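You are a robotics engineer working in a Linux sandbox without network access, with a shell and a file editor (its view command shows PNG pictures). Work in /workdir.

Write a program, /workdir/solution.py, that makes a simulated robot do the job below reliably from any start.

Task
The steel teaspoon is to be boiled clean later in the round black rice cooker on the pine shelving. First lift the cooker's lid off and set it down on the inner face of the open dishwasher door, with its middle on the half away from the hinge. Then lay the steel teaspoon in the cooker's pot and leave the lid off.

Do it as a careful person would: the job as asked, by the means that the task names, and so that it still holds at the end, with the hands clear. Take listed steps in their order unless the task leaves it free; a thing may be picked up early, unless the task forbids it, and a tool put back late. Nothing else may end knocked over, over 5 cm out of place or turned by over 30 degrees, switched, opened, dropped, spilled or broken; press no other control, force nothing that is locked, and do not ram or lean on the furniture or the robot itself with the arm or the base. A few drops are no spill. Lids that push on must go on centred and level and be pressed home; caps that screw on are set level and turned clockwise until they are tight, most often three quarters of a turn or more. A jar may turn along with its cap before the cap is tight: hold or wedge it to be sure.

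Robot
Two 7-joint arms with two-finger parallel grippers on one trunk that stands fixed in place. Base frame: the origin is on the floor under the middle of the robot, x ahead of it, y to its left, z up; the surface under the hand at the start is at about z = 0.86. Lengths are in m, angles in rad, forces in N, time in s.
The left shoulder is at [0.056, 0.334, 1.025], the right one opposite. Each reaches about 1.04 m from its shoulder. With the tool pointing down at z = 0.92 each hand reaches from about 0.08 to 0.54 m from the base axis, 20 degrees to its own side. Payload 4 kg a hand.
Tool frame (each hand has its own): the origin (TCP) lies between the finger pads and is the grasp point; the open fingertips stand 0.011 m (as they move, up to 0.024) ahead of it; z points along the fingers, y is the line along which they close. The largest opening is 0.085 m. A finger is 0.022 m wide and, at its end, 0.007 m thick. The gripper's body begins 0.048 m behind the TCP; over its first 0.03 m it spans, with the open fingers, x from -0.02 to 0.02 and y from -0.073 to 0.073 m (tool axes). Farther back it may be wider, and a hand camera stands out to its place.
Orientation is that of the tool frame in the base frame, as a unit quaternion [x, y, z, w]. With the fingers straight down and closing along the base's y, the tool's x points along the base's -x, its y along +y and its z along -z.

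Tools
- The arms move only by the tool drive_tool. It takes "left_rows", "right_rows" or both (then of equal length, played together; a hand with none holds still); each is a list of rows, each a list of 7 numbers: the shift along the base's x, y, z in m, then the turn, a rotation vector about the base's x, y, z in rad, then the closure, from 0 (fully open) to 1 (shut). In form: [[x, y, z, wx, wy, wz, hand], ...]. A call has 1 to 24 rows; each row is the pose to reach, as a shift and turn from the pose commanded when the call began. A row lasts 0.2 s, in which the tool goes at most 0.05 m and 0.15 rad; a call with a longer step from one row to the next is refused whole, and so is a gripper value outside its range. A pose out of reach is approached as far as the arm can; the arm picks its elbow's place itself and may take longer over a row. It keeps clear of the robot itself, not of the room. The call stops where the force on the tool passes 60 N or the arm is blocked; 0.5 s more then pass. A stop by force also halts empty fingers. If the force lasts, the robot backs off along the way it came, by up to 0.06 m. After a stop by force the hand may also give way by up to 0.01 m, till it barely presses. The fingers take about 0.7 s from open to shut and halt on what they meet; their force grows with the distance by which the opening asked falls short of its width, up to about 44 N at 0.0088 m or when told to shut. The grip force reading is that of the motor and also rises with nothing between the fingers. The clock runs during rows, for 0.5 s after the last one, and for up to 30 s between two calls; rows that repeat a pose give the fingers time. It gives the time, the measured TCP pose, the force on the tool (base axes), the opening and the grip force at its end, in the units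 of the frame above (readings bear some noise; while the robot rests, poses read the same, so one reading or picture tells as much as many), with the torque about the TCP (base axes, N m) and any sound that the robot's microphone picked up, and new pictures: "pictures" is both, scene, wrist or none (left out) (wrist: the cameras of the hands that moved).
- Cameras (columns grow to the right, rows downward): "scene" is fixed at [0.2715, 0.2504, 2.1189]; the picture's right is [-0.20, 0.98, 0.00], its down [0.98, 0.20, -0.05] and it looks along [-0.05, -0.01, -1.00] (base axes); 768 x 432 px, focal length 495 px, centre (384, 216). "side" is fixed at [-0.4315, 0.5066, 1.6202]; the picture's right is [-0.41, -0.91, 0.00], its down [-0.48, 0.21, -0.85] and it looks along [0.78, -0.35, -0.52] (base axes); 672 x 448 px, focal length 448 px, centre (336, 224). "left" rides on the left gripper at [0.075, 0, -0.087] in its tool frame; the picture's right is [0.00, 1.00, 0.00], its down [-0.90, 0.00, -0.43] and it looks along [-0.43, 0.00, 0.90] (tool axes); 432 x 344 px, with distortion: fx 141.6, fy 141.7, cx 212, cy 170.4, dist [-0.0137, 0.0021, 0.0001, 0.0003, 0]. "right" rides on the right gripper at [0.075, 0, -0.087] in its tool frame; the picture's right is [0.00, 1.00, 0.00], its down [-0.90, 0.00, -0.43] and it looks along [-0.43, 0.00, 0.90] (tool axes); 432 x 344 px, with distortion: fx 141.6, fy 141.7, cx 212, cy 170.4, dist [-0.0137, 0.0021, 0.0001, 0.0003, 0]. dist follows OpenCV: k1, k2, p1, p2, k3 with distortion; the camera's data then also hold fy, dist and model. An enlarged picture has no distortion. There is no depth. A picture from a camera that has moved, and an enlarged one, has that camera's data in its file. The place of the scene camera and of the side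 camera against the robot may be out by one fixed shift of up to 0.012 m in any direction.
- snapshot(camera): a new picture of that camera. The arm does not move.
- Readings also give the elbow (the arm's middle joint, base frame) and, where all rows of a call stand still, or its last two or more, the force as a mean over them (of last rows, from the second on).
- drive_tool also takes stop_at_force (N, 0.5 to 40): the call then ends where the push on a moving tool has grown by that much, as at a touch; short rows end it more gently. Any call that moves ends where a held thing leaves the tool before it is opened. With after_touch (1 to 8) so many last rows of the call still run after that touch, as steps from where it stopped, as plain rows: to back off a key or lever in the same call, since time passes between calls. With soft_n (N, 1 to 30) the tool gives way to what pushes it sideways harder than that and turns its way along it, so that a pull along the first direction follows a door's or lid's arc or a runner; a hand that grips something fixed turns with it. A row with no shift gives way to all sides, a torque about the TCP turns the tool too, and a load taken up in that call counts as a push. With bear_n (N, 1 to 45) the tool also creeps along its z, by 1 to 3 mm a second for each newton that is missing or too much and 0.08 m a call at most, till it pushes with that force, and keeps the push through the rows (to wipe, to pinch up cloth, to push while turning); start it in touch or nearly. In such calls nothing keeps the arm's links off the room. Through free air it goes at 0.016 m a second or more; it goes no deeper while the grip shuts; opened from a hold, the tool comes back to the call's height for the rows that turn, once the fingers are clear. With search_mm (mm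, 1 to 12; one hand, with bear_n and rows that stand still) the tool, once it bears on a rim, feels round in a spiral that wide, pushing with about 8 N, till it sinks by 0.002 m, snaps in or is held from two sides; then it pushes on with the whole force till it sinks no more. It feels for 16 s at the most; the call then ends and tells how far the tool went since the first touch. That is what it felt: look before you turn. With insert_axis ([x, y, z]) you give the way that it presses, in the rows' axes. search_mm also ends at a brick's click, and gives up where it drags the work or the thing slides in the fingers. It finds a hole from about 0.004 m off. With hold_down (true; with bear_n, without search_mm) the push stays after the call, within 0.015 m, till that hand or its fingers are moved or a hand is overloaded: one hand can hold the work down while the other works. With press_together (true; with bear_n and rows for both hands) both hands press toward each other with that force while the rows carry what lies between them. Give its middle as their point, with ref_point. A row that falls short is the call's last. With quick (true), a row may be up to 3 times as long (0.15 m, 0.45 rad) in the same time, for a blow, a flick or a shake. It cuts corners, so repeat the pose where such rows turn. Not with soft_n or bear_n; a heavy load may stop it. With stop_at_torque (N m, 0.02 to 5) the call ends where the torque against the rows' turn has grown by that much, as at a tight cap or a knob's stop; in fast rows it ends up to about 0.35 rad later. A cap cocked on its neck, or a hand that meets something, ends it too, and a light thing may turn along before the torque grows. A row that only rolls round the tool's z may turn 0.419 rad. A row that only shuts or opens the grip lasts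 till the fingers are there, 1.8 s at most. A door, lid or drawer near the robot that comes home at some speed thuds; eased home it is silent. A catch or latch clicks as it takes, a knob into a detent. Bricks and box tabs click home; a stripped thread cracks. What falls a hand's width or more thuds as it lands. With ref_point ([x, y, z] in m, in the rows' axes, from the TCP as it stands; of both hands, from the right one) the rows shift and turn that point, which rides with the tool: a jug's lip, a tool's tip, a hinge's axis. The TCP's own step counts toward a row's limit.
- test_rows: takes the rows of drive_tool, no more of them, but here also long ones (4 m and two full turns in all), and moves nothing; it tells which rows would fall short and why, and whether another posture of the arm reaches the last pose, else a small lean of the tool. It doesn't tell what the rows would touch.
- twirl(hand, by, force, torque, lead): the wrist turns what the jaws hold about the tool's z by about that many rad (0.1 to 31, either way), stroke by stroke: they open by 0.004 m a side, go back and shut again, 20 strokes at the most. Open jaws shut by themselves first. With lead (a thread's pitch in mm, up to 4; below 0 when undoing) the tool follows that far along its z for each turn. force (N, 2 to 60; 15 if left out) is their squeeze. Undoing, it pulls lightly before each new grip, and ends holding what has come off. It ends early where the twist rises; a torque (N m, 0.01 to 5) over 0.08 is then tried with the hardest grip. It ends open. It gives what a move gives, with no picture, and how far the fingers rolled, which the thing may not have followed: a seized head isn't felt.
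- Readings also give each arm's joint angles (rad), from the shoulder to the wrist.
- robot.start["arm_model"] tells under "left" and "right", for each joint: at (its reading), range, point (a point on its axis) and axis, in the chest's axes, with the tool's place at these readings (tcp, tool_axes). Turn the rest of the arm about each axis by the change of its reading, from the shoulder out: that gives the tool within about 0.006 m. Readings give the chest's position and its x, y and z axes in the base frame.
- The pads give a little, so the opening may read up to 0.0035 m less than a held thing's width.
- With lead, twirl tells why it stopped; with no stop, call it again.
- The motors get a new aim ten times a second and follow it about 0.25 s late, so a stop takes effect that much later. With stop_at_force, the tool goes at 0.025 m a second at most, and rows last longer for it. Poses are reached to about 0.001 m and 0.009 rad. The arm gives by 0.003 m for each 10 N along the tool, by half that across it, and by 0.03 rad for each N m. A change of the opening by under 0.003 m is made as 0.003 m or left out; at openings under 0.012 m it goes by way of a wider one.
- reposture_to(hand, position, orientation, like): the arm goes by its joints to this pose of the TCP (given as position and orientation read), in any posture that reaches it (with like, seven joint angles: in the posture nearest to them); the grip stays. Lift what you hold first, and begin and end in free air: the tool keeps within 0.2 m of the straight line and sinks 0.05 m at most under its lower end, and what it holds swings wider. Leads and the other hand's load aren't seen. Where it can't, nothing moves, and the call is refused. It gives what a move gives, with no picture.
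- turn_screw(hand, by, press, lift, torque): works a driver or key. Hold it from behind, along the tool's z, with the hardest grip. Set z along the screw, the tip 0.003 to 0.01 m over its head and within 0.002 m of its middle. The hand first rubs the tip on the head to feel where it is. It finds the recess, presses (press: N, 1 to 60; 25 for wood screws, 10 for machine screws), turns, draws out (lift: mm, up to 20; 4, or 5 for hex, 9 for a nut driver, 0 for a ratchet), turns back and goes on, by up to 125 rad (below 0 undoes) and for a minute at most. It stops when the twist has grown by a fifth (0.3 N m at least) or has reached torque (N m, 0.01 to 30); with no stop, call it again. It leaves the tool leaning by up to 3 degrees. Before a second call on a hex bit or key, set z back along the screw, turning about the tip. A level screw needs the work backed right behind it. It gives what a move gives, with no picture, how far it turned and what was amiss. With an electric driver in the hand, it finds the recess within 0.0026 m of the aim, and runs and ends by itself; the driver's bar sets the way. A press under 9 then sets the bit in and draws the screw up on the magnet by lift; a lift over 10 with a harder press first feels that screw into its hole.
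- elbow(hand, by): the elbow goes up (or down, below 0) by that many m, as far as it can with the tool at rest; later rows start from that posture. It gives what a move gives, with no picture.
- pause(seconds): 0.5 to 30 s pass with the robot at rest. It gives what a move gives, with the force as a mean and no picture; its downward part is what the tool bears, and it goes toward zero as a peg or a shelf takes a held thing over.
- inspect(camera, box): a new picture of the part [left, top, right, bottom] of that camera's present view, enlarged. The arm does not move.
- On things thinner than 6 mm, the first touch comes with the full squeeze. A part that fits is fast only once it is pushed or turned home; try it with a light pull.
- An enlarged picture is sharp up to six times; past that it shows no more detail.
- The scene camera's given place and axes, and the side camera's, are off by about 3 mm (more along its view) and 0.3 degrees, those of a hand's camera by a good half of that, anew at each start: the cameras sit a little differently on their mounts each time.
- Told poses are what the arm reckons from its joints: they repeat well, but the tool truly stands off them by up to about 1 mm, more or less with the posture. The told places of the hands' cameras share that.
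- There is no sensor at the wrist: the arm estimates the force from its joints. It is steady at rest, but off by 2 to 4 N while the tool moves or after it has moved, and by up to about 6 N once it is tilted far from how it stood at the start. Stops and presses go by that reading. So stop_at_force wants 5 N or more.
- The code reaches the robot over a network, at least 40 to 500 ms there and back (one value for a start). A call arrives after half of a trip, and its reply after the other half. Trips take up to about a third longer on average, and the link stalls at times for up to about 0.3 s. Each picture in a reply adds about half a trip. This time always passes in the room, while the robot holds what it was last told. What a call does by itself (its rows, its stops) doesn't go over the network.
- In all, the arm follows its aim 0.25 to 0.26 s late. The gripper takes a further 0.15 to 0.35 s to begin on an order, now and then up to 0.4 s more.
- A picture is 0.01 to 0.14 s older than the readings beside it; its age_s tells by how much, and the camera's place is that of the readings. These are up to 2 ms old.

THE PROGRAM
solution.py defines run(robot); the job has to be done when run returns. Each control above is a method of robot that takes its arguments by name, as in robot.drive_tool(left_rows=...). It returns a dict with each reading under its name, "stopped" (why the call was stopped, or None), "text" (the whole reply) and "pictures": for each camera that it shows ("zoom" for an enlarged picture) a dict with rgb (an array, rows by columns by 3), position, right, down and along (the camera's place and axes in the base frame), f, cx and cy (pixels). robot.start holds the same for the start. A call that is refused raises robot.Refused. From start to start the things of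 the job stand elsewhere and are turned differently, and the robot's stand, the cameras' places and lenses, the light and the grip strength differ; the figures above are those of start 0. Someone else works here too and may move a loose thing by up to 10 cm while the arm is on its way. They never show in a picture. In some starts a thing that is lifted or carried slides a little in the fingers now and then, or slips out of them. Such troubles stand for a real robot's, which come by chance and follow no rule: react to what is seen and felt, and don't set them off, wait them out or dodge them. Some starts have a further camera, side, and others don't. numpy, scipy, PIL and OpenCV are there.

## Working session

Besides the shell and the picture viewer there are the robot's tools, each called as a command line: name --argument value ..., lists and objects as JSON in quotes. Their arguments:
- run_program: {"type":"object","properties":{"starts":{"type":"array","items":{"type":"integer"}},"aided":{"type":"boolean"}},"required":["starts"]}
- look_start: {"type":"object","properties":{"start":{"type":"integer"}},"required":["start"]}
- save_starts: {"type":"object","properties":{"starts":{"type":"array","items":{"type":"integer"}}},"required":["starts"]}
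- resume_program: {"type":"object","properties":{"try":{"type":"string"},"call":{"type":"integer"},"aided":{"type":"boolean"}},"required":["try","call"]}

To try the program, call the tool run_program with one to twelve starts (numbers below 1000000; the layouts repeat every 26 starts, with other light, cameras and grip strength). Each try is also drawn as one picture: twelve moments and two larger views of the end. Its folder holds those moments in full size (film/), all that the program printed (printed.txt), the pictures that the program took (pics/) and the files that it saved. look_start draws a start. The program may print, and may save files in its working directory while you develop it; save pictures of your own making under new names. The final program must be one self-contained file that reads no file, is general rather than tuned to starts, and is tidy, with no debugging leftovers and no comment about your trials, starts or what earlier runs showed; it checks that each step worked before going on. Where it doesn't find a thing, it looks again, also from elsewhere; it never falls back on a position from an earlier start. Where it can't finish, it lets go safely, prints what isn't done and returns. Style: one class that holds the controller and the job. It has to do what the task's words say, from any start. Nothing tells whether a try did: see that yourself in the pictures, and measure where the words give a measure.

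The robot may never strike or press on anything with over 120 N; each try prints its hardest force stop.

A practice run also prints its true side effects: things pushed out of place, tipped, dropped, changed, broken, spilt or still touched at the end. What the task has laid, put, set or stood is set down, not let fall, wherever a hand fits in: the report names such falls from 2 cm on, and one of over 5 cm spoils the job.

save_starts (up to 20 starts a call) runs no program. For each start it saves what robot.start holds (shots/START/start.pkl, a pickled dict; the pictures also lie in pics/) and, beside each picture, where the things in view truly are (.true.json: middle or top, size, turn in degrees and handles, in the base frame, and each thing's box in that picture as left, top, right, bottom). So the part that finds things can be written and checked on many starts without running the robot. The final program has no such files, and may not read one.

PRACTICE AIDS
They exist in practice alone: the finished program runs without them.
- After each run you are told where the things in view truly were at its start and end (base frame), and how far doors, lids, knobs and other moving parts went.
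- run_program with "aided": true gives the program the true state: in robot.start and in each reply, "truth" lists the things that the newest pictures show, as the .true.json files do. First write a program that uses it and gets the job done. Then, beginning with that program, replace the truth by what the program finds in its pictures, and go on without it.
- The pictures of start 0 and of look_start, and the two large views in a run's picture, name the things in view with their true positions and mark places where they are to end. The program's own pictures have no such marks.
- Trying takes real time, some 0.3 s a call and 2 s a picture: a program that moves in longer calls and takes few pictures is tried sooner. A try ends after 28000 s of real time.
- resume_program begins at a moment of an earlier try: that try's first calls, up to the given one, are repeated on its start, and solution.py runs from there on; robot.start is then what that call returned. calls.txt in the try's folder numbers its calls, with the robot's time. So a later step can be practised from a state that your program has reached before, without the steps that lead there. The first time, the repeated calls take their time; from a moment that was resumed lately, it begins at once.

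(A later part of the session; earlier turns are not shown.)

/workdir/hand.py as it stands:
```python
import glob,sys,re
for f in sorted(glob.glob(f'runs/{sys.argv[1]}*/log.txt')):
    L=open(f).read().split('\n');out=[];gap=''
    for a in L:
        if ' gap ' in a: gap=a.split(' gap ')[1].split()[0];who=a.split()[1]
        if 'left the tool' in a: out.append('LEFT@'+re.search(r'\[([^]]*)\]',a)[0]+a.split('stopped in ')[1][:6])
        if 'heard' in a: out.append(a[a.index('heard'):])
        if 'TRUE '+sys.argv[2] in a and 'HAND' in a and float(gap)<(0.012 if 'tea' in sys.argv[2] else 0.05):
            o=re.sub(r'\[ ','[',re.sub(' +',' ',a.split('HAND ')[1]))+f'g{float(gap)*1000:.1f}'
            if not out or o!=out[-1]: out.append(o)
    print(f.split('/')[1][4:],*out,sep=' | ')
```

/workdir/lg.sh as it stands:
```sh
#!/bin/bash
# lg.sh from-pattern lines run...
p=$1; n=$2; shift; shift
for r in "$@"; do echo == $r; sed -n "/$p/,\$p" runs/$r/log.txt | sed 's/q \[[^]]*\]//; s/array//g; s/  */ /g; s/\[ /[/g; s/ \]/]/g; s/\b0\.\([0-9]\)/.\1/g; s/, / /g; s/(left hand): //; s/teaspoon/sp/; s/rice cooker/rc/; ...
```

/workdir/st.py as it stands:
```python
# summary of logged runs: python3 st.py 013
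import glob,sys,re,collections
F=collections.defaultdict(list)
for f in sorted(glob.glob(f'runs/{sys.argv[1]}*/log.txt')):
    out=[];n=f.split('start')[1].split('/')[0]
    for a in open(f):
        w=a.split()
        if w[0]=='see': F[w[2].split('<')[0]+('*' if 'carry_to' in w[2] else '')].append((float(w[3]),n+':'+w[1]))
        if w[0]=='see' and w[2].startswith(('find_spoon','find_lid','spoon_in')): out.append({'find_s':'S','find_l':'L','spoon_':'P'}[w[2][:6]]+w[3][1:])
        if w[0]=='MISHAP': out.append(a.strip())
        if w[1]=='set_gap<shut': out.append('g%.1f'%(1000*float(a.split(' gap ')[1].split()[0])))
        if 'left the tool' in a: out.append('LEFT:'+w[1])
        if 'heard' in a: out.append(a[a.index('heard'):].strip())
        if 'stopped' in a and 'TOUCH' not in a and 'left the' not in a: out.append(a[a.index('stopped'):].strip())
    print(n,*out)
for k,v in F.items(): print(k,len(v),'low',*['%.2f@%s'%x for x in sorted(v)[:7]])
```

```bash
cd /workdir && cp main.py main_v4.py; python3 st.py 014; python3 hand.py 014 teaspoon; for n in 3 5 8 10 12 16 17 20 25 63; do grep -A6 'touch_down<carry_to_pot' runs/014_start$n/log.txt | sed 's/q \[[^]]*\]//' | head -5 | cut -c1-150; echo; done
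```

```text
10 L.44 g43.2 L.52 S.37 g6.1 S.52 g8.0 P.18 L.54
12 L.41 g43.7 L.38 S.37 g6.0 S.45 g8.3 P.39 L.38
16 L.45 g43.3 L.48 S.34 S.37 g6.0 LEFT:carry<shift_to_edge S.24 g6.0 S.36 g8.0 P.25 L.49
17 L.45 g43.7 L.44 S.25 S.36 S.3 S.36 S.35 g6.1 S.51 g8.4 P.2 L.47
20 L.36 g42.3 L.31 S.23 g5.9 S.32 g8.0 P.18 L.32
25 L.45 g43.6 L.33 S.19 S.22 g6.3 S.24 g5.9 S.22 g8.3 P.32 L.33
3 L.42 g43.6 L.39 S.34 S.23 g6.0 S.49 g8.0 P.28 L.4
5 L.37 g43.1 L.55 S.3 g5.9 S.5 g8.4 P.37 L.55
63 L.37 g42.8 L.38 S.24 S.2 g6.0 S.26 g8.4 P.37 L.38
8 L.57 g42.9 L.44 S.39 g5.9 S.4 g8.1 P.42 L.45
find_door 20 low 0.30@5:1 0.35@25:1 0.40@63:1 0.41@10:1 0.42@12:1 0.42@3:1 0.44@20:1
find_lid 30 low 0.31@20:5 0.32@20:15 0.33@25:21 0.33@25:5 0.36@20:3 0.37@5:3 0.37@63:3
knob_from_close 20 low 0.26@5:4 0.27@12:4 0.27@3:4 0.27@63:4 0.28@10:4 0.29@20:4 0.32@5:4
find_pot 10 low 0.33@25:6 0.33@5:6 0.37@20:6 0.37@63:6 0.38@12:6 0.38@17:6 0.41@10:6
find_spoon 30 low 0.19@25:7 0.20@63:9 0.22@25:10 0.22@25:16 0.23@20:7 0.23@3:10 0.24@16:13
spoon_from_close 58 low 0.02@63:8 0.03@16:9 0.04@17:8 0.04@25:9 0.06@3:9 0.15@20:12 0.17@20:11
pot_from_close* 10 low 0.25@5:13 0.28@10:13 0.28@12:13 0.28@63:15 0.29@25:19 0.30@20:13 0.31@17:24
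pot_from_close 10 low 0.22@5:14 0.24@12:14 0.27@25:20 0.28@10:14 0.28@17:25 0.28@3:17 0.29@20:14
spoon_in_pot 10 low 0.18@10:14 0.18@20:14 0.20@17:25 0.25@16:20 0.28@3:17 0.32@25:20 0.37@5:14
start10 | [-7 0 18] [-26 0 18]g6.1 | [-7 0 17] [-26 0 18]g6.1 | [-7 0 18] [-27 0 18]g6.1 | [-7 0 18] [-26 -1 18]g6.1 | [-31 1 -1] [-11 1 1]g8.0 | [-31 1 0] [-11 1 2]g8.0 | [-30 0 -1] [-11 1 1]g8.0 | [-30 -1 -1] [-11 0 2]g8.0 | [-30 0 0] [-11 0 2]g8.0 | [-31 -1 0] [-11 0 2]g8.0
start12 | [-7 1 17] [-26 1 17]g6.0 | [-8 0 17] [-27 0 18]g6.0 | [-7 1 17] [-26 1 18]g6.0 | [-7 0 17] [-26 0 17]g6.0 | [-33 0 -1] [-13 0 1]g8.3 | [-33 0 -1] [-14 0 1]g8.3 | [-33 1 -1] [-14 0 1]g8.3 | [-33 1 -1] [-13 0 1]g8.3 | [-31 0 1] [-13 0 2]g8.1 | [-31 0 0] [-12 0 2]g8.1
start16 | [-8 -1 19] [-28 0 20]g6.0 | LEFT@[0.325 0.684 1.116]row 11 | [-8 1 32] [-27 7 33]g0.0 | [10 0 17] [29 0 17]g6.0 | [10 -1 17] [29 0 17]g6.0 | [9 -1 17] [29 0 18]g6.0 | [10 0 17] [29 0 17]g6.0 | [-27 -1 1] [-7 -1 4]g8.0 | [-26 -1 1] [-7 -1 3]g8.0 | [-27 0 3] [-8 0 4]g8.0 | [-28 0 3] [-8 0 4]g8.0 | [-27 0 3] [-7 0 5]g8.0 | [-27 0 2] [-8 0 4]g8.0
start17 | [-7 -1 18] [-27 0 20]g6.1 | [-8 0 18] [-27 0 19]g6.1 | [-7 -1 18] [-26 1 19]g6.1 | [-7 0 18] [-27 1 19]g6.1 | [-8 -1 18] [-27 0 19]g6.1 | [-33 0 -2] [-13 0 1]g8.4 | [-32 0 -2] [-13 0 1]g8.4 | [-33 1 -1] [-13 0 1]g8.4 | [-32 0 -1] [-14 0 1]g8.4 | [-32 1 -1] [-13 1 1]g8.4 | [-32 0 -1] [-13 1 1]g8.4
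start20 | [9 0 17] [28 0 16]g5.9 | [9 0 17] [29 0 16]g5.9 | [9 0 17] [29 -1 16]g5.9 | [9 0 17] [28 0 16]g5.9 | [-29 0 0] [-10 0 2]g8.0 | [-29 0 -1] [-9 0 2]g8.0 | [-28 0 -1] [-9 0 2]g8.0 | [-29 1 -1] [-9 1 2]g8.0 | [-28 1 0] [-9 0 2]g8.0
start25 | [-7 -1 24] [-27 0 25]g6.3 | [-6 0 24] [-26 0 25]g6.3 | [-7 0 23] [-26 0 25]g6.3 | [-7 -1 23] [-26 0 25]g5.9 | [-6 1 20] [-25 0 21]g5.9 | [-6 0 20] [-25 -1 21]g5.9 | [-5 0 20] [-25 0 21]g5.9 | [-5 0 19] [-25 0 21]g5.9 | [-6 0 19] [-25 0 21]g5.9 | [-34 0 0] [-15 0 2]g8.3 | [-33 0 -1] [-14 0 2]g8.3 | [-34 -1 0] [-14 -1 1]g8.3 | [-34 0 -1] [-15 0 2]g8.3 | [-34 0 0] [-14 0 1]g8.3
start3 | [-6 0 19] [-24 -1 11]g6.0 | [-5 1 19] [-24 0 12]g6.0 | [-6 1 19] [-23 0 11]g6.0 | [-5 1 19] [-24 0 11]g6.0 | [-32 0 -1] [-12 0 1]g8.0 | [-32 0 -2] [-12 0 0]g8.0 | [-30 0 -1] [-11 0 0]g8.0 | [-31 0 -1] [-11 -1 1]g8.0 | [-30 -1 -1] [-11 -1 0]g8.0 | [-30 0 -1] [-10 -1 1]g8.0
start5 | [-5 0 18] [-24 0 18]g5.9 | [-5 0 17] [-24 1 18]g5.9 | [-6 0 18] [-25 0 18]g5.9 | [-6 1 17] [-25 1 17]g5.9 | [-6 1 17] [-25 1 18]g5.9 | [-32 -1 0] [-13 0 2]g8.4 | [-32 -1 -1] [-13 -1 1]g8.4 | [-33 0 -1] [-14 1 2]g8.4 | [-33 0 0] [-14 1 2]g8.4 | [-33 0 -1] [-14 1 2]g8.4 | [-34 1 0] [-14 1 1]g8.4
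start63 | [-6 0 19] [-25 0 19]g6.0 | [-5 0 19] [-25 0 19]g6.0 | [-6 0 18] [-25 0 19]g6.0 | [-33 0 -2] [-14 0 0]g8.4 | [-33 0 -2] [-13 0 0]g8.4 | [-35 0 3] [-15 0 3]g8.4 | [-34 0 3] [-15 0 3]g8.4 | [-34 1 4] [-15 0 3]g8.4 | [-34 0 -1] [-14 0 1]g8.4
start8 | [9 0 20] [28 0 23]g5.9 | [9 0 20] [29 0 24]g5.9 | [10 0 19] [28 0 23]g5.9 | [9 0 20] [29 0 23]g5.9 | [10 0 20] [29 0 22]g5.9 | [-26 0 1] [-7 1 4]g8.1 | [-27 0 1] [-7 0 4]g8.1 | [-25 0 4] [-6 -1 6]g8.1 | [-26 -1 5] [-7 0 5]g8.1 | [-26 0 5] [-7 0 5]g8.1 | [-26 0 2] [-6 -1 4]g8.1
66 touch_down<carry_to_pot 143.7 [0.66  0.264 0.989] F [-0.2, -0.7, -0.7] gap 0.008  
      TRUE teaspoon [0.633, 0.268, 0.975] 174.0 24 [0.94, 1.01] HAND [-30  -1  -1] [-11  -1   0]
67 touch_down<carry_to_pot 148.0 [0.659 0.263 0.949] F [0.3, -1.9, 1.1] gap 0.008  
      TRUE teaspoon [0.631, 0.266, 0.939] 174.0 16 [0.913, 0.966] HAND [-30   0  -1] [-10  -1   1]
68 set_gap<carry_to_pot 149.6 [0.659 0.263 0.949] F [0.2, -2.0, 1.6] gap 0.0216  

59 touch_down<carry_to_pot 120.3 [0.661 0.319 0.988] F [0.6, -0.3, -2.1] gap 0.0084  
      TRUE teaspoon [0.631, 0.319, 0.973] 178.0 23 [0.938, 1.007] HAND [-33   0  -1] [-14   1   2]
60 touch_down<carry_to_pot 124.4 [0.66  0.32  0.949] F [0.0, 0.3, -0.5] gap 0.0084  
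      TRUE teaspoon [0.628, 0.319, 0.938] 178.0 15 [0.912, 0.963] HAND [-34   1   0] [-14   1   1]
61 set_gap<carry_to_pot 125.8 [0.66  0.319 0.949] F [0.0, 0.3, 0.0] gap 0.0216  

59 touch_down<carry_to_pot 116.9 [0.614 0.43  0.989] F [1.2, -0.9, 1.0] gap 0.0081  
      TRUE teaspoon [0.594, 0.427, 0.972] -170.0 29 [0.932, 1.013] HAND [-26   0   5] [-7  0  5]
60 touch_down<carry_to_pot 121.1 [0.613 0.43  0.948] F [0.9, -1.0, 1.2] gap 0.0081  
      TRUE teaspoon [0.59, 0.426, 0.937] -170.0 16 [0.91, 0.964] HAND [-26   0   2] [-6 -1  4]
61 set_gap<carry_to_pot 122.5 [0.613 0.43  0.948] F [0.2, -1.1, 0.1] gap 0.0226  

58 touch_down<carry_to_pot 151.6 [0.587 0.353 0.988] F [-0.8, 2.3, 3.2] gap 0.008  
      TRUE teaspoon [0.56, 0.352, 0.974] -179.0 25 [0.938, 1.01] HAND [-30   0   0] [-11   0   2]
59 touch_down<carry_to_pot 155.9 [0.588 0.353 0.949] F [1.2, 0.0, 0.5] gap 0.008  
      TRUE teaspoon [0.559, 0.352, 0.938] -179.0 18 [0.911, 0.966] HAND [-31  -1   0] [-11   0   2]
60 set_gap<carry_to_pot 157.6 [0.588 0.353 0.949] F [1.3, 0.2, 0.7] gap 0.0224  

55 touch_down<carry_to_pot 125.1 [0.624 0.308 0.99 ] F [2.2, -2.8, 0.1] gap 0.0081  
      TRUE teaspoon [0.597, 0.309, 0.974] 178.0 25 [0.937, 1.011] HAND [-31   0   1] [-13   0   2]
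56 touch_down<carry_to_pot 129.6 [0.624 0.308 0.948] F [1.4, -2.1, 0.8] gap 0.0081  
      TRUE teaspoon [0.595, 0.309, 0.937] 178.0 17 [0.909, 0.964] HAND [-31   0   0] [-12   0   2]
57 set_gap<carry_to_pot 131.2 [0.624 0.308 0.948] F [1.5, -2.2, 1.0] gap 0.0224  

91 touch_down<carry_to_pot 184.5 [0.673 0.449 0.989] F [0.9, -0.7, 3.4] gap 0.008  
      TRUE teaspoon [0.651, 0.445, 0.973] -169.0 26 [0.936, 1.01] HAND [-27   0   3] [-7  0  5]
92 touch_down<carry_to_pot 188.7 [0.673 0.45  0.948] F [1.0, -2.2, 1.7] gap 0.008  
      TRUE teaspoon [0.649, 0.445, 0.937] -169.0 17 [0.91, 0.964] HAND [-27   0   2] [-8  0  4]
93 set_gap<carry_to_pot 190.2 [0.672 0.45  0.948] F [2.2, -1.1, 2.2] gap 0.0224  

115 touch_down<carry_to_pot 223.1 [0.668 0.369 0.99 ] F [-0.7, 0.0, 0.0] gap 0.0084  
      TRUE teaspoon [0.639, 0.367, 0.976] -177.0 23 [0.941, 1.01] HAND [-32   1  -1] [-13   1   1]
116 touch_down<carry_to_pot 227.4 [0.668 0.37  0.947] F [0.0, -1.8, 0.4] gap 0.0084  
      TRUE teaspoon [0.637, 0.368, 0.937] -177.0 15 [0.912, 0.962] HAND [-32   0  -1] [-13   1   1]
117 set_gap<carry_to_pot 228.9 [0.668 0.37  0.947] F [0.0, -1.8, 0.6] gap 0.0217  

59 touch_down<carry_to_pot 125.2 [0.634 0.448 0.988] F [-0.1, 1.2, 1.2] gap 0.008  
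      TRUE teaspoon [0.609, 0.442, 0.975] -167.0 28 [0.938, 1.012] HAND [-29   1  -1] [-9  1  2]
60 touch_down<carry_to_pot 129.6 [0.635 0.448 0.948] F [-1.9, 0.2, 2.2] gap 0.008  
      TRUE teaspoon [0.609, 0.442, 0.939] -167.0 22 [0.912, 0.966] HAND [-28   1   0] [-9  0  2]
61 set_gap<carry_to_pot 131.1 [0.635 0.448 0.949] F [-1.9, 0.2, 2.4] gap 0.0224  

89 touch_down<carry_to_pot 196.1 [0.618 0.37  0.99 ] F [-2.8, -0.5, 0.0] gap 0.0083  
      TRUE teaspoon [0.588, 0.368, 0.974] -176.0 24 [0.939, 1.009] HAND [-34   0  -1] [-15   0   2]
90 touch_down<carry_to_pot 200.3 [0.618 0.369 0.949] F [-1.8, 0.9, 0.3] gap 0.0083  
      TRUE teaspoon [0.586, 0.367, 0.938] -176.0 15 [0.914, 0.963] HAND [-34   0   0] [-14   0   1]
91 set_gap<carry_to_pot 202.0 [0.618 0.37  0.949] F [-1.7, 0.9, 0.7] gap 0.0215  

68 touch_down<carry_to_pot 136.8 [0.69  0.393 0.99 ] F [-0.6, 0.3, -0.7] gap 0.0084  
      TRUE teaspoon [0.662, 0.389, 0.97] -174.0 30 [0.929, 1.012] HAND [-34   1   4] [-15   0   3]
69 touch_down<carry_to_pot 141.0 [0.69  0.391 0.948] F [0.8, 0.0, -1.0] gap 0.0084  
      TRUE teaspoon [0.658, 0.388, 0.937] -174.0 17 [0.909, 0.964] HAND [-34   0  -1] [-14   0   1]
70 set_gap<carry_to_pot 142.4 [0.691 0.392 0.948] F [0.8, 0.4, -1.5] gap 0.022  
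```

View /workdir/runs/014_start3/film.png

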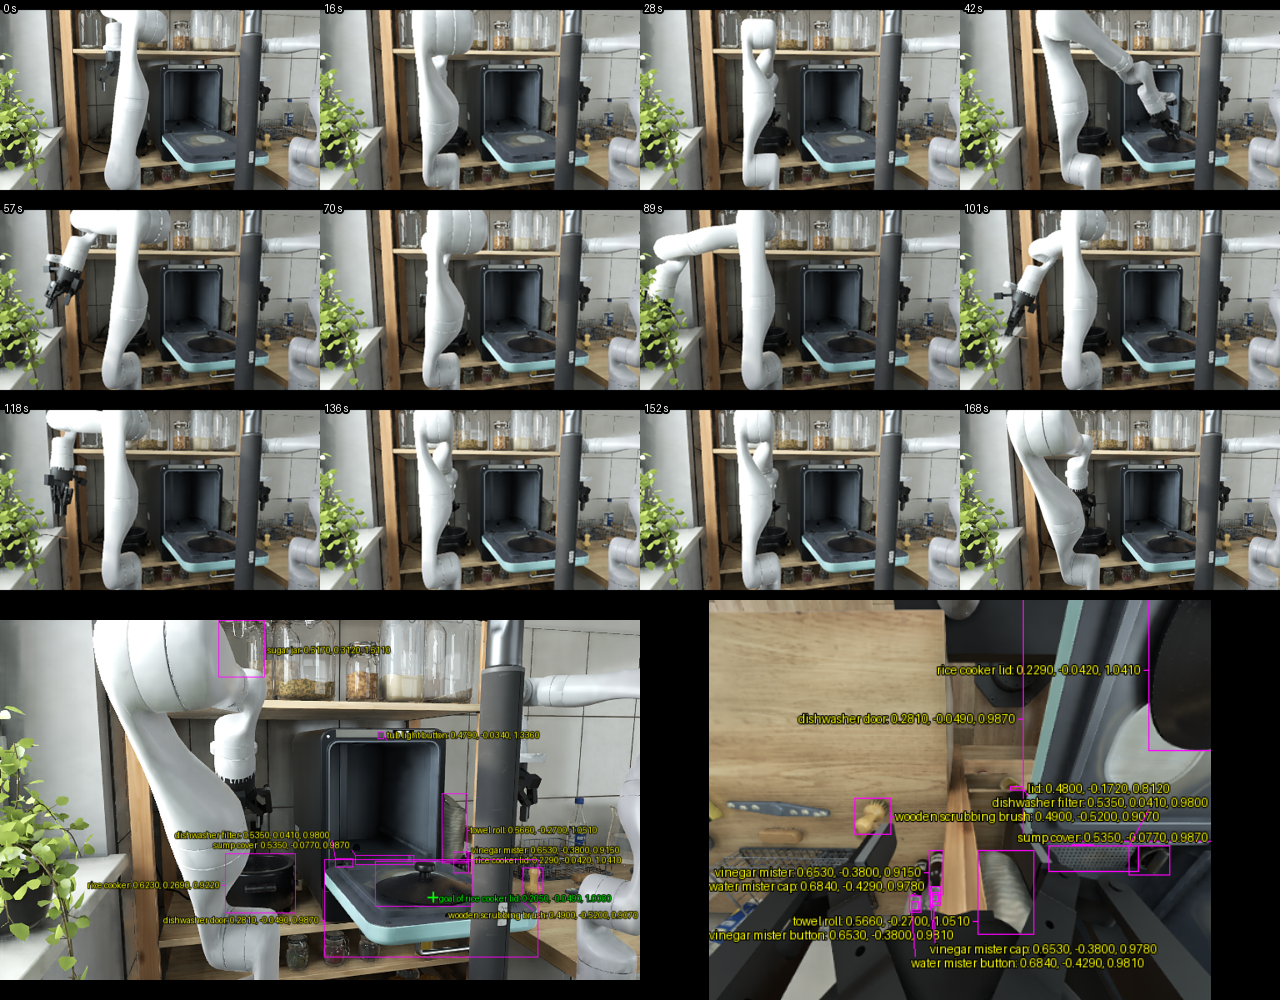

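```bash
cd /workdir && ./lg.sh 'see.*find_spoon' 95 014_start17; tail -12 runs/014_start3/log.txt | cut -c1-150
```

```text
== 014_start17
 see 7 find_spoon<spoon_step .25 [.35 .695 1.078] [0. 0. 336.6]
 plan (([.313 .711 1.102]) ([0. 0. -23.]) 'clear' .034 3 .1)
29 grip_spoon<spoon_step 61.2 [.313 .711 1.162] F [.0 -1.8 .1] gap .038 
 TRUE sp [.293 .703 1.085] -22.0 15 [1.074 1.096]
 TRUE sp [.257 .66 1.085] -18.0 18 [1.074 1.097]
 see 8 spoon_from_close<grip_spoon .04 [.349 .681 1.078] [0. 0. 348.4]
31 set_gap<release_spoon 63.3 [.312 .711 1.161] F [.1 -2.0 -.8] gap .0479 
32 release_spoon<spoon_step 65.4 [.323 .58 1.18] F [-.2 -1.0 .9] gap .0479 
 see 9 find_spoon<spoon_step .36 [.302 .642 1.078] [0. 0. 341.]
 plan (([.265 .655 1.103]) ([1. 4. -19.]) 'clear' .024 3 .1)
39 grip_spoon<spoon_step 81.5 [.268 .654 1.163] F [1.3 -1.1 -.8] gap .0376 
 see 10 spoon_from_close<grip_spoon .35 [.301 .643 1.078] [0. 0. 340.9]
41 grip_spoon<spoon_step 83.3 [.266 .655 1.124] F [1.9 -.8 4.7] gap .0376 
 see 11 spoon_from_close<grip_spoon .29 [.302 .643 1.078] [0. 0. 340.9]
43 grip_spoon<spoon_step 85.4 [.267 .655 1.124] F [1.6 -1.9 5.4] gap .0175 
44 touch_down<grip_spoon 86.7 [.267 .655 1.124] F [.3 -2.3 1.8] gap .0175 row 3 TOUCH
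45 touch_down<grip_spoon 88.0 [.267 .655 1.125] F [.1 -1.5 -.7] gap .0175 row 3 TOUCH
46 set_gap<release_spoon 89.5 [.266 .656 1.125] F [.8 -2.1 -.1] gap .0277 
47 release_spoon<spoon_step 91.4 [.323 .58 1.18] F [-.4 -.6 -1.8] gap .0277 
 see 12 find_spoon<spoon_step .3 [.301 .642 1.078] [0. 0. 340.8]
 plan (([.24  .664 1.104]) ([5. 15. -19.]) 'clear' .017 3 .1)
54 grip_spoon<spoon_step 105.0 [.248 .661 1.163] F [.8 -2.5 -1.0] gap .038 
 see 13 spoon_from_close<grip_spoon .37 [.301 .643 1.078] [0. 0. 340.9]
56 grip_spoon<spoon_step 106.7 [.245 .662 1.124] F [.0 -.1 -1.7] gap .038 
 see 14 spoon_from_close<grip_spoon .35 [.301 .644 1.078] [0. 0. 341.]
58 grip_spoon<spoon_step 108.9 [.244 .663 1.123] F [.2 -.4 -1.6] gap .0179 
59 touch_down<grip_spoon 110.5 [.244 .663 1.119] F [1.4 -1.6 -.6] gap .0179 row 4 TOUCH
60 touch_down<grip_spoon 111.8 [.244 .664 1.119] F [.3 -1.4 -.9] gap .0179 row 3 TOUCH
61 set_gap<release_spoon 113.3 [.244 .664 1.119] F [.2 -1.3 -1.0] gap .0281 
62 release_spoon<spoon_step 115.2 [.324 .58 1.181] F [.5 -1.0 -1.0] gap .0281 
 see 15 find_spoon<spoon_step .36 [.302 .642 1.078] [0. 0. 341.]
 plan (([.242 .664 1.105]) ([1. 16. -18.]) 'clear' .021 3 .1)
69 grip_spoon<spoon_step 129.1 [.25 .664 1.165] F [.1 -.3 -2.4] gap .038 
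 see 16 spoon_from_close<grip_spoon .32 [.301 .643 1.078] [0. 0. 340.8]
71 grip_spoon<spoon_step 130.9 [.247 .665 1.124] F [.1 -2.0 -1.3] gap .038 
 see 17 spoon_from_close<grip_spoon .32 [.301 .643 1.078] [0. 0. 340.8]
73 grip_spoon<spoon_step 133.1 [.246 .664 1.124] F [-.1 -2.5 -1.8] gap .0179 
74 touch_down<grip_spoon 134.6 [.244 .665 1.119] F [.4 -1.5 -.7] gap .0179 row 4 TOUCH
75 touch_down<grip_spoon 135.9 [.245 .665 1.119] F [.0 -1.8 -1.9] gap .0179 row 3 TOUCH
76 set_gap<release_spoon 137.4 [.245 .665 1.119] F [-.2 -1.8 -2.0] gap .0281 
77 release_spoon<spoon_step 139.5 [.323 .58 1.18] F [-.1 -.6 -1.7] gap .0281 
 see 18 find_spoon<spoon_step .35 [.303 .642 1.078] [0. 0. 341.1]
 plan (([.266 .655 1.103]) ([1. 4. -19.]) 'clear' .024 3 .1)
84 grip_spoon<spoon_step 155.9 [.267 .654 1.163] F [.2 -1.5 -.4] gap .038 
 see 19 spoon_from_close<grip_spoon .3 [.302 .643 1.078] [0. 0. 340.9]
86 grip_spoon<spoon_step 157.7 [.267 .655 1.122] F [.5 -1.5 -.8] gap .038 
 see 20 spoon_from_close<grip_spoon .33 [.301 .643 1.078] [0. 0. 340.9]
88 grip_spoon<spoon_step 159.7 [.266 .656 1.123] F [1.3 -2.7 -1.6] gap .0179 
89 touch_down<grip_spoon 163.6 [.265 .655 1.103] F [.6 -3.2 -.7] gap .0179 row 16 TOUCH
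90 set_gap<shut 165.1 [.265 .655 1.103] F [.3 -2.7 -.9] gap .0061 
 TRUE sp [.257 .659 1.085] -17.0 18 [1.073 1.097] HAND [-7 -1 18] [-27 0 20]
 plan (([.329 .64  1.113]) ([-4. -0. 90.]) 'clear' .02 7 .0)
91 carry<shift_to_edge 170.6 [.329 .682 1.113] F [1.2 -1.2 -.8] gap .0061 
 TRUE sp [.327 .674 1.095] 81.0 18 [1.084 1.106] HAND [-8 0 18] [-27 0 19]
92 carry<shift_to_edge 171.7 [.329 .683 1.112] F [.4 -1.2 -2.0] gap .0061 
 TRUE sp [.328 .674 1.095] 92.0 19 [1.083 1.107] HAND [-7 -1 18] [-26 1 19]
93 carry<shift_to_edge 173.0 [.329 .64 1.113] F [-.7 -1.9 -2.3] gap .0061 
 TRUE sp [.329 .632 1.096] 92.0 18 [1.084 1.107] HAND [-7 0 18] [-27 1 19]
94 touch_down<shift_to_edge 176.4 [.33 .64 1.103] F [-.5 -1.2 -.8] gap .0061 row 11 TOUCH
 TRUE sp [.329 .631 1.085] 92.0 18 [1.074 1.097] HAND [-8 -1 18] [-27 0 19]
95 set_gap<release_spoon 178.2 [.33 .64 1.103] F [-.6 -.9 -1.0] gap .0179 
 TRUE sp [.328 .63 1.081] 93.0 9 [1.065 1.096] HAND [-9 -2 22] [-28 -1 26]
96 release_spoon<shift_to_edge 179.8 [.323 .58 1.18] F [.5 -1.2 .2] gap .0179 
 see 21 find_spoon<spoon_step .51 [.325 .675 1.078] [0. 0. 92.7]
 plan (([.329 .597 1.08]) ([0. 0. -87.]) 'clear' .019 3 .1)
103 grip_spoon<spoon_step 197.7 [.321 .586 1.185] F [.4 -1.3 -1.7] gap .0384 
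104 grip_spoon<spoon_step 200.0 [.329 .597 1.139] F [-.8 -1.9 -.3] gap .0384 
 see 22 spoon_from_close<grip_spoon .31 [.325 .678 1.078] [0. 0. 92.9]
106 grip_spoon<spoon_step 201.6 [.33 .597 1.12] F [-.3 -1.8 -1.0] gap .0384 
 see 23 spoon_from_close<grip_spoon .25 [.326 .678 1.078] [0. 0. 92.4]
108 grip_spoon<spoon_step 203.2 [.329 .598 1.121] F [.0 -1.6 -1.6] gap .0384 
109 touch_down<grip_spoon 207.5 [.328 .597 1.079] F [-1.1 -1.3 -.8] gap .0384 
110 set_gap<shut 209.2 [.329 .597 1.079] F [-1.1 -1.4 -.9] gap .0084 
 TRUE sp [.327 .63 1.081] 92.0 7 [1.066 1.095] HAND [-33 0 -2] [-13 0 1]
111 carry<carry_to_pot 210.7 [.329 .597 1.109] F [.3 -1.2 -1.4] gap .0084 
 TRUE sp [.327 .629 1.111] 92.0 7 [1.096 1.125] HAND [-32 0 -2] [-13 0 1]
 plan (([.667 .371 .948]) ([1. -19. 4.]) 'clear' .023 4 .0)
112 carry<carry_to_pot 215.2 [.6 .367 1.1] F [1.1 -1.4 -.9] gap .0084 
 TRUE sp [.578 .365 1.076] -177.0 45 [1.021 1.131] HAND [-33 1 -1] [-13 0 1]
 TRUE sp [.578 .366 1.076] -177.0 45 [1.021 1.13]
 see 24 pot_from_close<carry_to_pot .31 [.629 .368 0.] [0. 0. 0.]
 plan (([.668 .37  .948]) ([1. -19. 4.]) 'clear' .023 3 .0)
114 carry<carry_to_pot 217.6 [.667 .371 1.059] F [-1.1 -.9 -.8] gap .0084 
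 TRUE sp [.643 .369 1.038] -177.0 38 [.988 1.087] HAND [-32 0 -1] [-14 0 1]
115 touch_down<carry_to_pot 223.1 [.668 .369 .99] F [-.7 .0 .0] gap .0084 
 TRUE sp [.639 .367 .976] -177.0 23 [.941 1.01] HAND [-32 1 -1] [-13 1 1]
116 touch_down<carry_to_pot 227.4 [.668 .37 .947] F [.0 -1.8 .4] gap .0084 
 TRUE sp [.637 .368 .937] -177.0 15 [.912 .962] HAND [-32 0 -1] [-13 1 1]
117 set_gap<carry_to_pot 228.9 [.668 .37 .947] F [.0 -1.8 .6] gap .0217 
 TRUE sp [.634 .368 .922] -176.0 13 [.912 .933] HAND [-40 0 12] [-22 0 19]
118 carry_to_pot<spoon_step 231.0 [.599 .366 1.1] F [-.3 .2 .2] gap .0217 
119 spoon_in_pot<spoon_step 232.6 [.58 .365 1.086] F [-.3 -2.2 2.4] gap .0851 
 see 25 pot_from_close<spoon_in_pot .28 [.63 .368 0.] [0. 0. 0.]
 see 25 spoon_in_pot<spoon_step .2 [.586 .363 .915] [0. 0. 185.4]
 see 26 find_lid<lid_step .47 [.279 .005 1.009] [0. 0. 0.]
69 carry_to_pot<spoon_step 151.7 [0.593 0.271 1.1  ] F [-0.6, -1.4, 0.4] gap 0.0216 q [-0.3  0.1 -0.4  2.   0.2  0.2 -0.2] 
70 spoon_in_pot<spoon_step 153.4 [0.574 0.273 1.086] F [0.8, 0.0, 0.9] gap 0.0853 q [-0.3  0.1 -0.5  1.9  0.1  0.4 -0.1] 
    see 17 pot_from_close<spoon_in_pot 0.28 [0.622 0.267 0.   ] [0. 0. 0.]
    see 17 spoon_in_pot<spoon_step 0.28 [0.579 0.275 0.915] [  0.   0. 177.]
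72 go_to_lobby<persist 156.6 [0.35  0.333 1.15 ] F [0.4, -2.7, 1.8] gap 0.0853 q [-0.4 -0.5 -0.1  2.  -0.2  1.   0.3] 
73 stand_upright<go_to_lobby 157.7 [0.35  0.333 1.15 ] F [0.5, -3.0, 2.3] gap 0.0853 q [-0.4 -0.5 -0.1  2.  -0.2  1.   0.3] 
74 go_to_lobby<survey 158.6 [0.35  0.332 1.15 ] F [0.4, -2.6, 1.5] gap 0.0853 q [-0.4 -0.5 -0.1  2.  -0.2  1.   0.3] 
75 stand_upright<go_to_lobby 161.2 [0.35  0.332 1.15 ] F [0.5, -1.4, 2.6] gap 0.0853 q [ 0.4 -0.5  0.2  2.   0.2  1.  -0.3] 
76 survey<find_lid 164.1 [0.249 0.103 1.19 ] F [2.8, -1.4, 1.6] gap 0.0853 q [ 0.8 -0.4  0.   1.8 -0.1  1.3  0.2] 
    see 18 find_lid<lid_step 0.4 [ 0.225 -0.038  1.009] [0. 0. 0.]
78 go_to_lobby 167.1 [0.351 0.333 1.15 ] F [0.1, -3.1, -0.4] gap 0.0853 q [ 0.3 -0.5  0.2  2.   0.2  1.  -0.2] 
79 stand_upright<go_to_lobby 168.1 [0.351 0.333 1.15 ] F [-0.1, -2.9, -0.4] gap 0.0853 q [ 0.3 -0.5  0.2  2.   0.2  1.  -0.2] 
```

```bash
cd /workdir && ./lg.sh 'see 10 find_spoon' 36 014_start25;  ./lg.sh 'see 10 find_spoon' 26 014_start16
```

```text
== 014_start25
 see 10 find_spoon<spoon_step .22 [.196 .695 1.078] [0. 0. 278.7]
 plan (([.198 .734 1.107]) ([1. 20. -81.]) 'clear' .014 3 .1)
40 grip_spoon<spoon_step 86.7 [.274 .586 1.183] F [.5 1.6 -2.1] gap .0376 
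41 grip_spoon<spoon_step 90.1 [.208 .733 1.165] F [-1.9 1.7 -3.0] gap .0376 
 see 11 spoon_from_close<grip_spoon .23 [.196 .696 1.078] [0. 0. 279.]
43 grip_spoon<spoon_step 92.6 [.204 .736 1.126] F [-.3 1.4 -1.0] gap .0376 
 see 12 spoon_from_close<grip_spoon .23 [.197 .697 1.078] [0. 0. 278.9]
45 grip_spoon<spoon_step 94.6 [.205 .737 1.126] F [-1.3 .0 -1.4] gap .0175 
46 touch_down<grip_spoon 98.3 [.2 .737 1.107] F [-1.0 1.6 -1.1] gap .0175 row 15 TOUCH
47 set_gap<shut 99.9 [.2 .737 1.107] F [1.6 1.1 -1.7] gap .0063 
 TRUE sp [.191 .744 1.085] -80.0 12 [1.075 1.096] HAND [-7 -1 24] [-27 0 25]
 plan (([.229 .718 1.117]) ([1. 20. -81.]) 'clear' .011 2 .0)
48 carry<shift_to_edge 101.0 [.223 .723 1.117] F [-1.4 .3 -2.2] gap .0063 
 TRUE sp [.214 .729 1.095] -80.0 12 [1.085 1.106] HAND [-6 0 24] [-26 0 25]
49 carry<shift_to_edge 101.9 [.229 .718 1.117] F [-1.6 2.0 -1.3] gap .0063 
 TRUE sp [.22 .725 1.096] -80.0 12 [1.085 1.106] HAND [-7 0 23] [-26 0 25]
50 touch_down<shift_to_edge 104.8 [.228 .718 1.107] F [-1.4 -.5 1.2] gap .0059 row 11 TOUCH
 TRUE sp [.22 .725 1.085] -80.0 12 [1.075 1.096] HAND [-7 -1 23] [-26 0 25]
51 set_gap<release_spoon 106.3 [.228 .718 1.107] F [-1.5 -.6 1.1] gap .0182 
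 TRUE sp [.22 .725 1.085] -80.0 13 [1.075 1.096] HAND [-7 -1 23] [-26 0 25]
52 release_spoon<shift_to_edge 108.5 [.275 .58 1.18] F [.0 1.6 -1.5] gap .0182 
 see 13 find_spoon<spoon_step .24 [.228 .676 1.078] [0. 0. 280.]
 plan (([.223 .715 1.104]) ([3. 5. -80.]) 'clear' .017 3 .1)
59 grip_spoon<spoon_step 127.3 [.274 .585 1.183] F [.8 3.5 -1.8] gap .038 
60 grip_spoon<spoon_step 130.0 [.225 .714 1.163] F [1.1 .1 -.6] gap .038 
 see 14 spoon_from_close<grip_spoon .29 [.228 .68 1.078] [0. 0. 281.3]
62 grip_spoon<spoon_step 131.7 [.225 .717 1.124] F [-1.2 2.4 -.4] gap .038 
 see 15 spoon_from_close<grip_spoon .23 [.228 .68 1.078] [0. 0. 281.5]
64 grip_spoon<spoon_step 133.7 [.223 .717 1.124] F [-1.9 1.0 -.8] gap .0182 
65 touch_down<grip_spoon 137.6 [.222 .718 1.104] F [-2.5 1.8 .0] gap .0182 row 16 TOUCH
66 set_gap<shut 139.2 [.222 .718 1.104] F [-1.5 .5 -1.6] gap .0059 
 TRUE sp [.219 .725 1.085] -79.0 10 [1.075 1.095] HAND [-6 1 20] [-25 0 21]
 plan (([.278 .641 1.114]) ([-4. -4. 89.]) 'clear' .019 9 .0)
67 carry<shift_to_edge 144.8 [.281 .684 1.114] F [-1.8 3.4 -1.9] gap .0059 
 TRUE sp [.275 .68 1.095] 21.0 9 [1.086 1.105] HAND [-6 0 20] [-25 -1 21]
68 carry<shift_to_edge 147.8 [.278 .683 1.113] F [-.7 2.1 -2.4] gap .0059 
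== 014_start16
 see 10 find_spoon<spoon_step .37 [.339 .695 1.078] [0. 0. 151.]
 plan (([.373 .676 1.103]) ([-2. -3. 151.]) 'clear' .033 3 .1)
43 grip_spoon<spoon_step 84.3 [.371 .678 1.161] F [-.6 -1.0 .0] gap .0377 
 see 11 spoon_from_close<grip_spoon .6 [.341 .696 1.078] [0. 0. 151.6]
45 grip_spoon<spoon_step 85.9 [.374 .677 1.124] F [.4 -2.0 2.7] gap .0377 
 see 12 spoon_from_close<grip_spoon .62 [.341 .696 1.078] [0. 0. 151.7]
47 grip_spoon<spoon_step 87.8 [.374 .678 1.122] F [.3 -1.3 .4] gap .0176 
48 touch_down<grip_spoon 91.6 [.374 .678 1.103] F [1.5 -1.2 -.2] gap .0176 row 16 TOUCH
49 set_gap<shut 93.3 [.374 .678 1.103] F [1.9 -1.0 -.7] gap .006 
 TRUE sp [.382 .673 1.085] 152.0 10 [1.076 1.095] HAND [-8 -1 19] [-28 0 20]
 plan (([.325 .642 1.113]) ([-4. 0. 90.]) 'clear' .022 6 .0)
50 carry<shift_to_edge 96.5 [.325 .684 1.116] F [2.2 -1.1 4.3] gap .0 row 11 the held thing left the tool
 TRUE sp [.331 .676 1.085] 140.0 13 [1.075 1.096] HAND [-8 1 32] [-27 7 33]
51 set_gap<carry 98.3 [.325 .684 1.116] F [1.3 -1.2 5.2] gap .0 
52 set_gap<release_spoon 99.7 [.326 .683 1.116] F [2.1 -.6 5.1] gap .0181 
 TRUE sp [.325 .672 1.085] 138.0 13 [1.075 1.096] HAND [-7 -7 32] [-26 -1 33]
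53 release_spoon<shift_to_edge 101.5 [.319 .582 1.179] F [.9 -1.1 1.5] gap .0181 
 see 13 find_spoon<spoon_step .24 [.289 .702 1.078] [0. 0. 138.7]
 plan (([.319 .676 1.102]) ([0. 0. -41.]) 'clear' .041 3 .1)
60 grip_spoon<spoon_step 120.5 [.32 .613 1.173] F [1.2 .4 .5] gap .0379 
61 grip_spoon<spoon_step 121.5 [.318 .677 1.162] F [1.0 .1 .7] gap .0379 
 see 14 spoon_from_close<grip_spoon .24 [.286 .703 1.078] [0. 0. 140.3]
63 grip_spoon<spoon_step 123.2 [.317 .677 1.122] F [.6 -1.7 1.5] gap .0379 
 see 15 spoon_from_close<grip_spoon .21 [.286 .704 1.078] [0. 0. 140.8]
65 grip_spoon<spoon_step 125.1 [.318 .679 1.122] F [2.2 -1.1 -.6] gap .0181 
66 touch_down<grip_spoon 128.5 [.317 .678 1.102] F [.1 .0 1.8] gap .0181 row 14 TOUCH
```

```bash
cd /workdir && grep -E '^(41|43|44|45|46|56|58|59|60|73|74|75|86|88|89) ' runs/014_start17/log.txt | cut -c1-200; sed -n '43,46p' runs/014_start17/calls.txt | cut -c1-600; echo; grep -h 'touch_down.*row [1-7] ' runs/01[234]*/log.txt | sed 's/q \[[^]]*\]//' | cut -c1-130; grep -c 'touch_down' runs/01[234]*/log.txt | awk -F: '{s+=$2} END {print s}'
```

```text
41 grip_spoon<spoon_step 83.3 [0.266 0.655 1.124] F [1.9, -0.8, 4.7] gap 0.0376 q [-1.1  0.2 -0.1  1.4  0.1  1.6  1.2] 
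43 grip_spoon<spoon_step 85.4 [0.267 0.655 1.124] F [1.6, -1.9, 5.4] gap 0.0175 q [-1.1  0.2 -0.1  1.4  0.1  1.6  1.3] 
44 touch_down<grip_spoon 86.7 [0.267 0.655 1.124] F [0.3, -2.3, 1.8] gap 0.0175 q [-1.1  0.2 -0.1  1.4  0.1  1.6  1.3] stopped in row 3 TOUCH
45 touch_down<grip_spoon 88.0 [0.267 0.655 1.125] F [0.1, -1.5, -0.7] gap 0.0175 q [-1.1  0.2 -0.1  1.4  0.1  1.6  1.3] stopped in row 3 TOUCH
46 set_gap<release_spoon 89.5 [0.266 0.656 1.125] F [0.8, -2.1, -0.1] gap 0.0277 q [-1.1  0.2 -0.1  1.4  0.1  1.6  1.3] 
56 grip_spoon<spoon_step 106.7 [0.245 0.662 1.124] F [0.0, -0.1, -1.7] gap 0.038 q [-0.6  0.2  0.4  1.4  0.2  1.6  1.3] 
58 grip_spoon<spoon_step 108.9 [0.244 0.663 1.123] F [0.2, -0.4, -1.6] gap 0.0179 q [-0.6  0.2  0.4  1.4  0.2  1.6  1.3] 
59 touch_down<grip_spoon 110.5 [0.244 0.663 1.119] F [1.4, -1.6, -0.6] gap 0.0179 q [-0.6  0.2  0.4  1.4  0.2  1.6  1.3] stopped in row 4 TOUCH
60 touch_down<grip_spoon 111.8 [0.244 0.664 1.119] F [0.3, -1.4, -0.9] gap 0.0179 q [-0.6  0.2  0.4  1.4  0.2  1.6  1.3] stopped in row 3 TOUCH
73 grip_spoon<spoon_step 133.1 [0.246 0.664 1.124] F [-0.1, -2.5, -1.8] gap 0.0179 q [-0.9  0.3 -0.   1.3  0.2  1.7  1.2] 
74 touch_down<grip_spoon 134.6 [0.244 0.665 1.119] F [0.4, -1.5, -0.7] gap 0.0179 q [-0.9  0.3 -0.   1.4  0.2  1.7  1.2] stopped in row 4 TOUCH
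75 touch_down<grip_spoon 135.9 [0.245 0.665 1.119] F [0.0, -1.8, -1.9] gap 0.0179 q [-0.9  0.3 -0.   1.3  0.2  1.7  1.2] stopped in row 3 TOUCH
86 grip_spoon<spoon_step 157.7 [0.267 0.655 1.122] F [0.5, -1.5, -0.8] gap 0.038 q [-1.1  0.2 -0.2  1.4  0.1  1.6  1.3] 
88 grip_spoon<spoon_step 159.7 [0.266 0.656 1.123] F [1.3, -2.7, -1.6] gap 0.0179 q [-1.1  0.2 -0.2  1.4  0.1  1.6  1.3] 
89 touch_down<grip_spoon 163.6 [0.265 0.655 1.103] F [0.6, -3.2, -0.7] gap 0.0179 q [-1.1  0.2 -0.2  1.5  0.1  1.5  1.3] stopped in row 16 TOUCH
43 85.4 s drive_tool
44 86.7 s drive_tool
45 88.0 s drive_tool
46 89.5 s drive_tool

36 touch_down<shift_to_edge 72.5 [0.276 0.591 1.102] F [-0.2, -2.1, 1.7] gap 0.006  stopped in row 5 TOUCH
54 touch_down<shift_to_edge 103.3 [0.275 0.59  1.102] F [1.0, 0.9, 0.7] gap 0.0059  stopped in row 5 TOUCH
17 touch_down<carry_lid 42.2 [0.226 0.011 1.075] F [1.1, 1.3, -2.7] gap 0.0424  stopped in row 3 TOUCH
38 touch_down<shift_to_edge 83.6 [0.278 0.64  1.103] F [-1.5, 0.4, 3.2] gap 0.006  stopped in row 5 TOUCH
65 touch_down<shift_to_edge 137.8 [0.269 0.589 1.103] F [2.1, -1.4, 1.5] gap 0.006  stopped in row 5 TOUCH
16 touch_down<carry_lid 36.6 [ 0.23  -0.037  1.074] F [0.1, -0.4, -1.9] gap 0.0424  stopped in row 3 TOUCH
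39 touch_down<shift_to_edge 78.4 [0.279 0.592 1.102] F [0.0, 0.5, 0.9] gap 0.006  stopped in row 5 TOUCH
47 touch_down<shift_to_edge 91.9 [0.267 0.629 1.106] F [1.8, 0.9, -1.4] gap 0.0059  stopped in row 5 TOUCH
66 touch_down<shift_to_edge 131.9 [0.272 0.589 1.102] F [0.7, 1.1, -0.7] gap 0.0059  stopped in row 5 TOUCH
46 touch_down<shift_to_edge 91.3 [0.271 0.589 1.102] F [-0.3, 0.3, 1.4] gap 0.006  stopped in row 5 TOUCH
39 touch_down<shift_to_edge 89.2 [0.276 0.59  1.102] F [0.4, -0.3, 1.7] gap 0.0061  stopped in row 5 TOUCH
38 touch_down<shift_to_edge 72.0 [0.274 0.59  1.103] F [0.0, 0.9, 0.8] gap 0.006  stopped in row 5 TOUCH
55 touch_down<shift_to_edge 98.4 [0.324 0.639 1.102] F [2.4, -0.8, 1.9] gap 0.0059  stopped in row 5 TOUCH
38 touch_down<shift_to_edge 75.2 [0.274 0.59  1.102] F [-0.1, 1.8, 0.9] gap 0.006  stopped in row 5 TOUCH
47 touch_down<shift_to_edge 91.7 [0.276 0.592 1.103] F [0.0, 0.7, 1.7] gap 0.006  stopped in row 5 TOUCH
40 touch_down<shift_to_edge 74.6 [0.322 0.638 1.103] F [0.3, 0.3, 2.1] gap 0.006  stopped in row 5 TOUCH
46 touch_down<shift_to_edge 100.6 [0.269 0.591 1.102] F [-0.5, -1.1, 1.4] gap 0.006  stopped in row 5 TOUCH
38 touch_down<shift_to_edge 71.6 [0.272 0.682 1.105] F [-2.1, -1.0, 2.6] gap 0.0059  stopped in row 5 TOUCH
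57 touch_down<shift_to_edge 105.9 [0.277 0.64  1.102] F [-0.4, -1.1, 1.9] gap 0.0059  stopped in row 5 TOUCH
44 touch_down<grip_spoon 86.7 [0.267 0.655 1.124] F [0.3, -2.3, 1.8] gap 0.0175  stopped in row 3 TOUCH
45 touch_down<grip_spoon 88.0 [0.267 0.655 1.125] F [0.1, -1.5, -0.7] gap 0.0175  stopped in row 3 TOUCH
59 touch_down<grip_spoon 110.5 [0.244 0.663 1.119] F [1.4, -1.6, -0.6] gap 0.0179  stopped in row 4 TOUCH
60 touch_down<grip_spoon 111.8 [0.244 0.664 1.119] F [0.3, -1.4, -0.9] gap 0.0179  stopped in row 3 TOUCH
74 touch_down<grip_spoon 134.6 [0.244 0.665 1.119] F [0.4, -1.5, -0.7] gap 0.0179  stopped in row 4 TOUCH
75 touch_down<grip_spoon 135.9 [0.245 0.665 1.119] F [0.0, -1.8, -1.9] gap 0.0179  stopped in row 3 TOUCH
17 touch_down<carry_lid 39.2 [0.227 0.013 1.074] F [-3.4, 1.0, -0.6] gap 0.0423  stopped in row 4 TOUCH
17 touch_down<carry_lid 37.0 [ 0.228 -0.037  1.076] F [0.4, -1.4, -1.4] gap 0.0424  stopped in row 4 TOUCH
210
```

```bash
cd /workdir && ls runs/014_start17/film runs/014_start17/pics; cat sv.py; cat data.py | head -40; python3 sv.py 014_start17:9,11,14,17,20
```

```text
runs/014_start17/film:
00_0s.png
01_24s.png
02_39s.png
03_56s.png
04_75s.png
05_93s.png
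06_107s.png
07_129s.png
08_156s.png
09_187s.png
10_209s.png
11_246s.png

runs/014_start17/pics:
000_left.json
000_left.png
000_right.json
000_right.png
000_scene.json
000_scene.png
000_side.json
000_side.png
003_left.json
003_left.png
005_left.json
005_left.png
009_zoom.json
009_zoom.png
011_zoom.json
011_zoom.png
024_zoom.json
024_zoom.png
028_zoom.json
028_zoom.png
035_zoom.json
035_zoom.png
039_zoom.json
039_zoom.png
049_zoom.json
049_zoom.png
052_zoom.json
052_zoom.png
054_zoom.json
054_zoom.png
068_zoom.json
068_zoom.png
070_zoom.json
070_zoom.png
073_zoom.json
073_zoom.png
086_zoom.json
086_zoom.png
089_zoom.json
089_zoom.png
091_zoom.json
091_zoom.png
104_zoom.json
104_zoom.png
107_zoom.json
107_zoom.png
109_zoom.json
109_zoom.png
127_zoom.json
127_zoom.png
131_zoom.json
131_zoom.png
133_zoom.json
133_zoom.png
140_zoom.json
140_zoom.png
148_zoom.json
148_zoom.png
155_zoom.json
155_zoom.png
# python3 sv.py RUN:ids RUN:ids ...   (RUN = 008_start24) -> v/a.png
from geo import *
import sys
ims=[]
for a in sys.argv[1:]:
    r,ids=a.split(':')
    D=pickle.load(open(f'runs/{r}/views.pkl','rb'))
    for v in D['views']:
        if any((k.isdigit() and int(k)==v['id']) or (not k.isdigit() and k in v['who']) for k in ids.split(',')):
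            i=(255*(v['rgb']/255)**0.7).astype(np.uint8).copy()
            cv2.putText(i,f"{r[9:]}:{v['id']}",(5,20),0,0.6,(255,0,0),2);ims.append(i)
mont(ims,min(4,len(ims)),'v/a.png')
from geo import *
import glob,types,time,main,itertools
from scipy.spatial.transform import Rotation
np.set_printoptions(precision=4,suppress=True,linewidth=190)
def job(s=0): return main.LidAndSpoon(types.SimpleNamespace(start=load(s%26)))
J=job()
def views(pattern,who):
    out=[]
    for f in sorted(glob.glob(f'runs/{pattern}/views.pkl')):
        D=pickle.load(open(f,'rb'))
        if 'views' not in D: continue
        for v in D['views']:
            if any(w in v['who'] for w in who.split(',')):
                out.append(dict(v,edges=J.edges(v['rgb']),run=f.split('/')[1],room=D['room'],start=int(f.split('start')[1].split('/')[0])))
    return out
def draw(v,curves,col=(255,0,0),im=None,k=2):
    if im is None: im=cv2.resize((255*(v['rgb']/255)**0.7).astype(np.uint8),None,fx=k,fy=k,interpolation=cv2.INTER_CUBIC)
    for c in curves:
        u,w=J.project(v,c)
        for a,b in zip(u,w): cv2.circle(im,(int(round((a+.5)*k-.5)),int(round((b+.5)*k-.5))),1 if k>1 else 0,col,-1)
    return im
```

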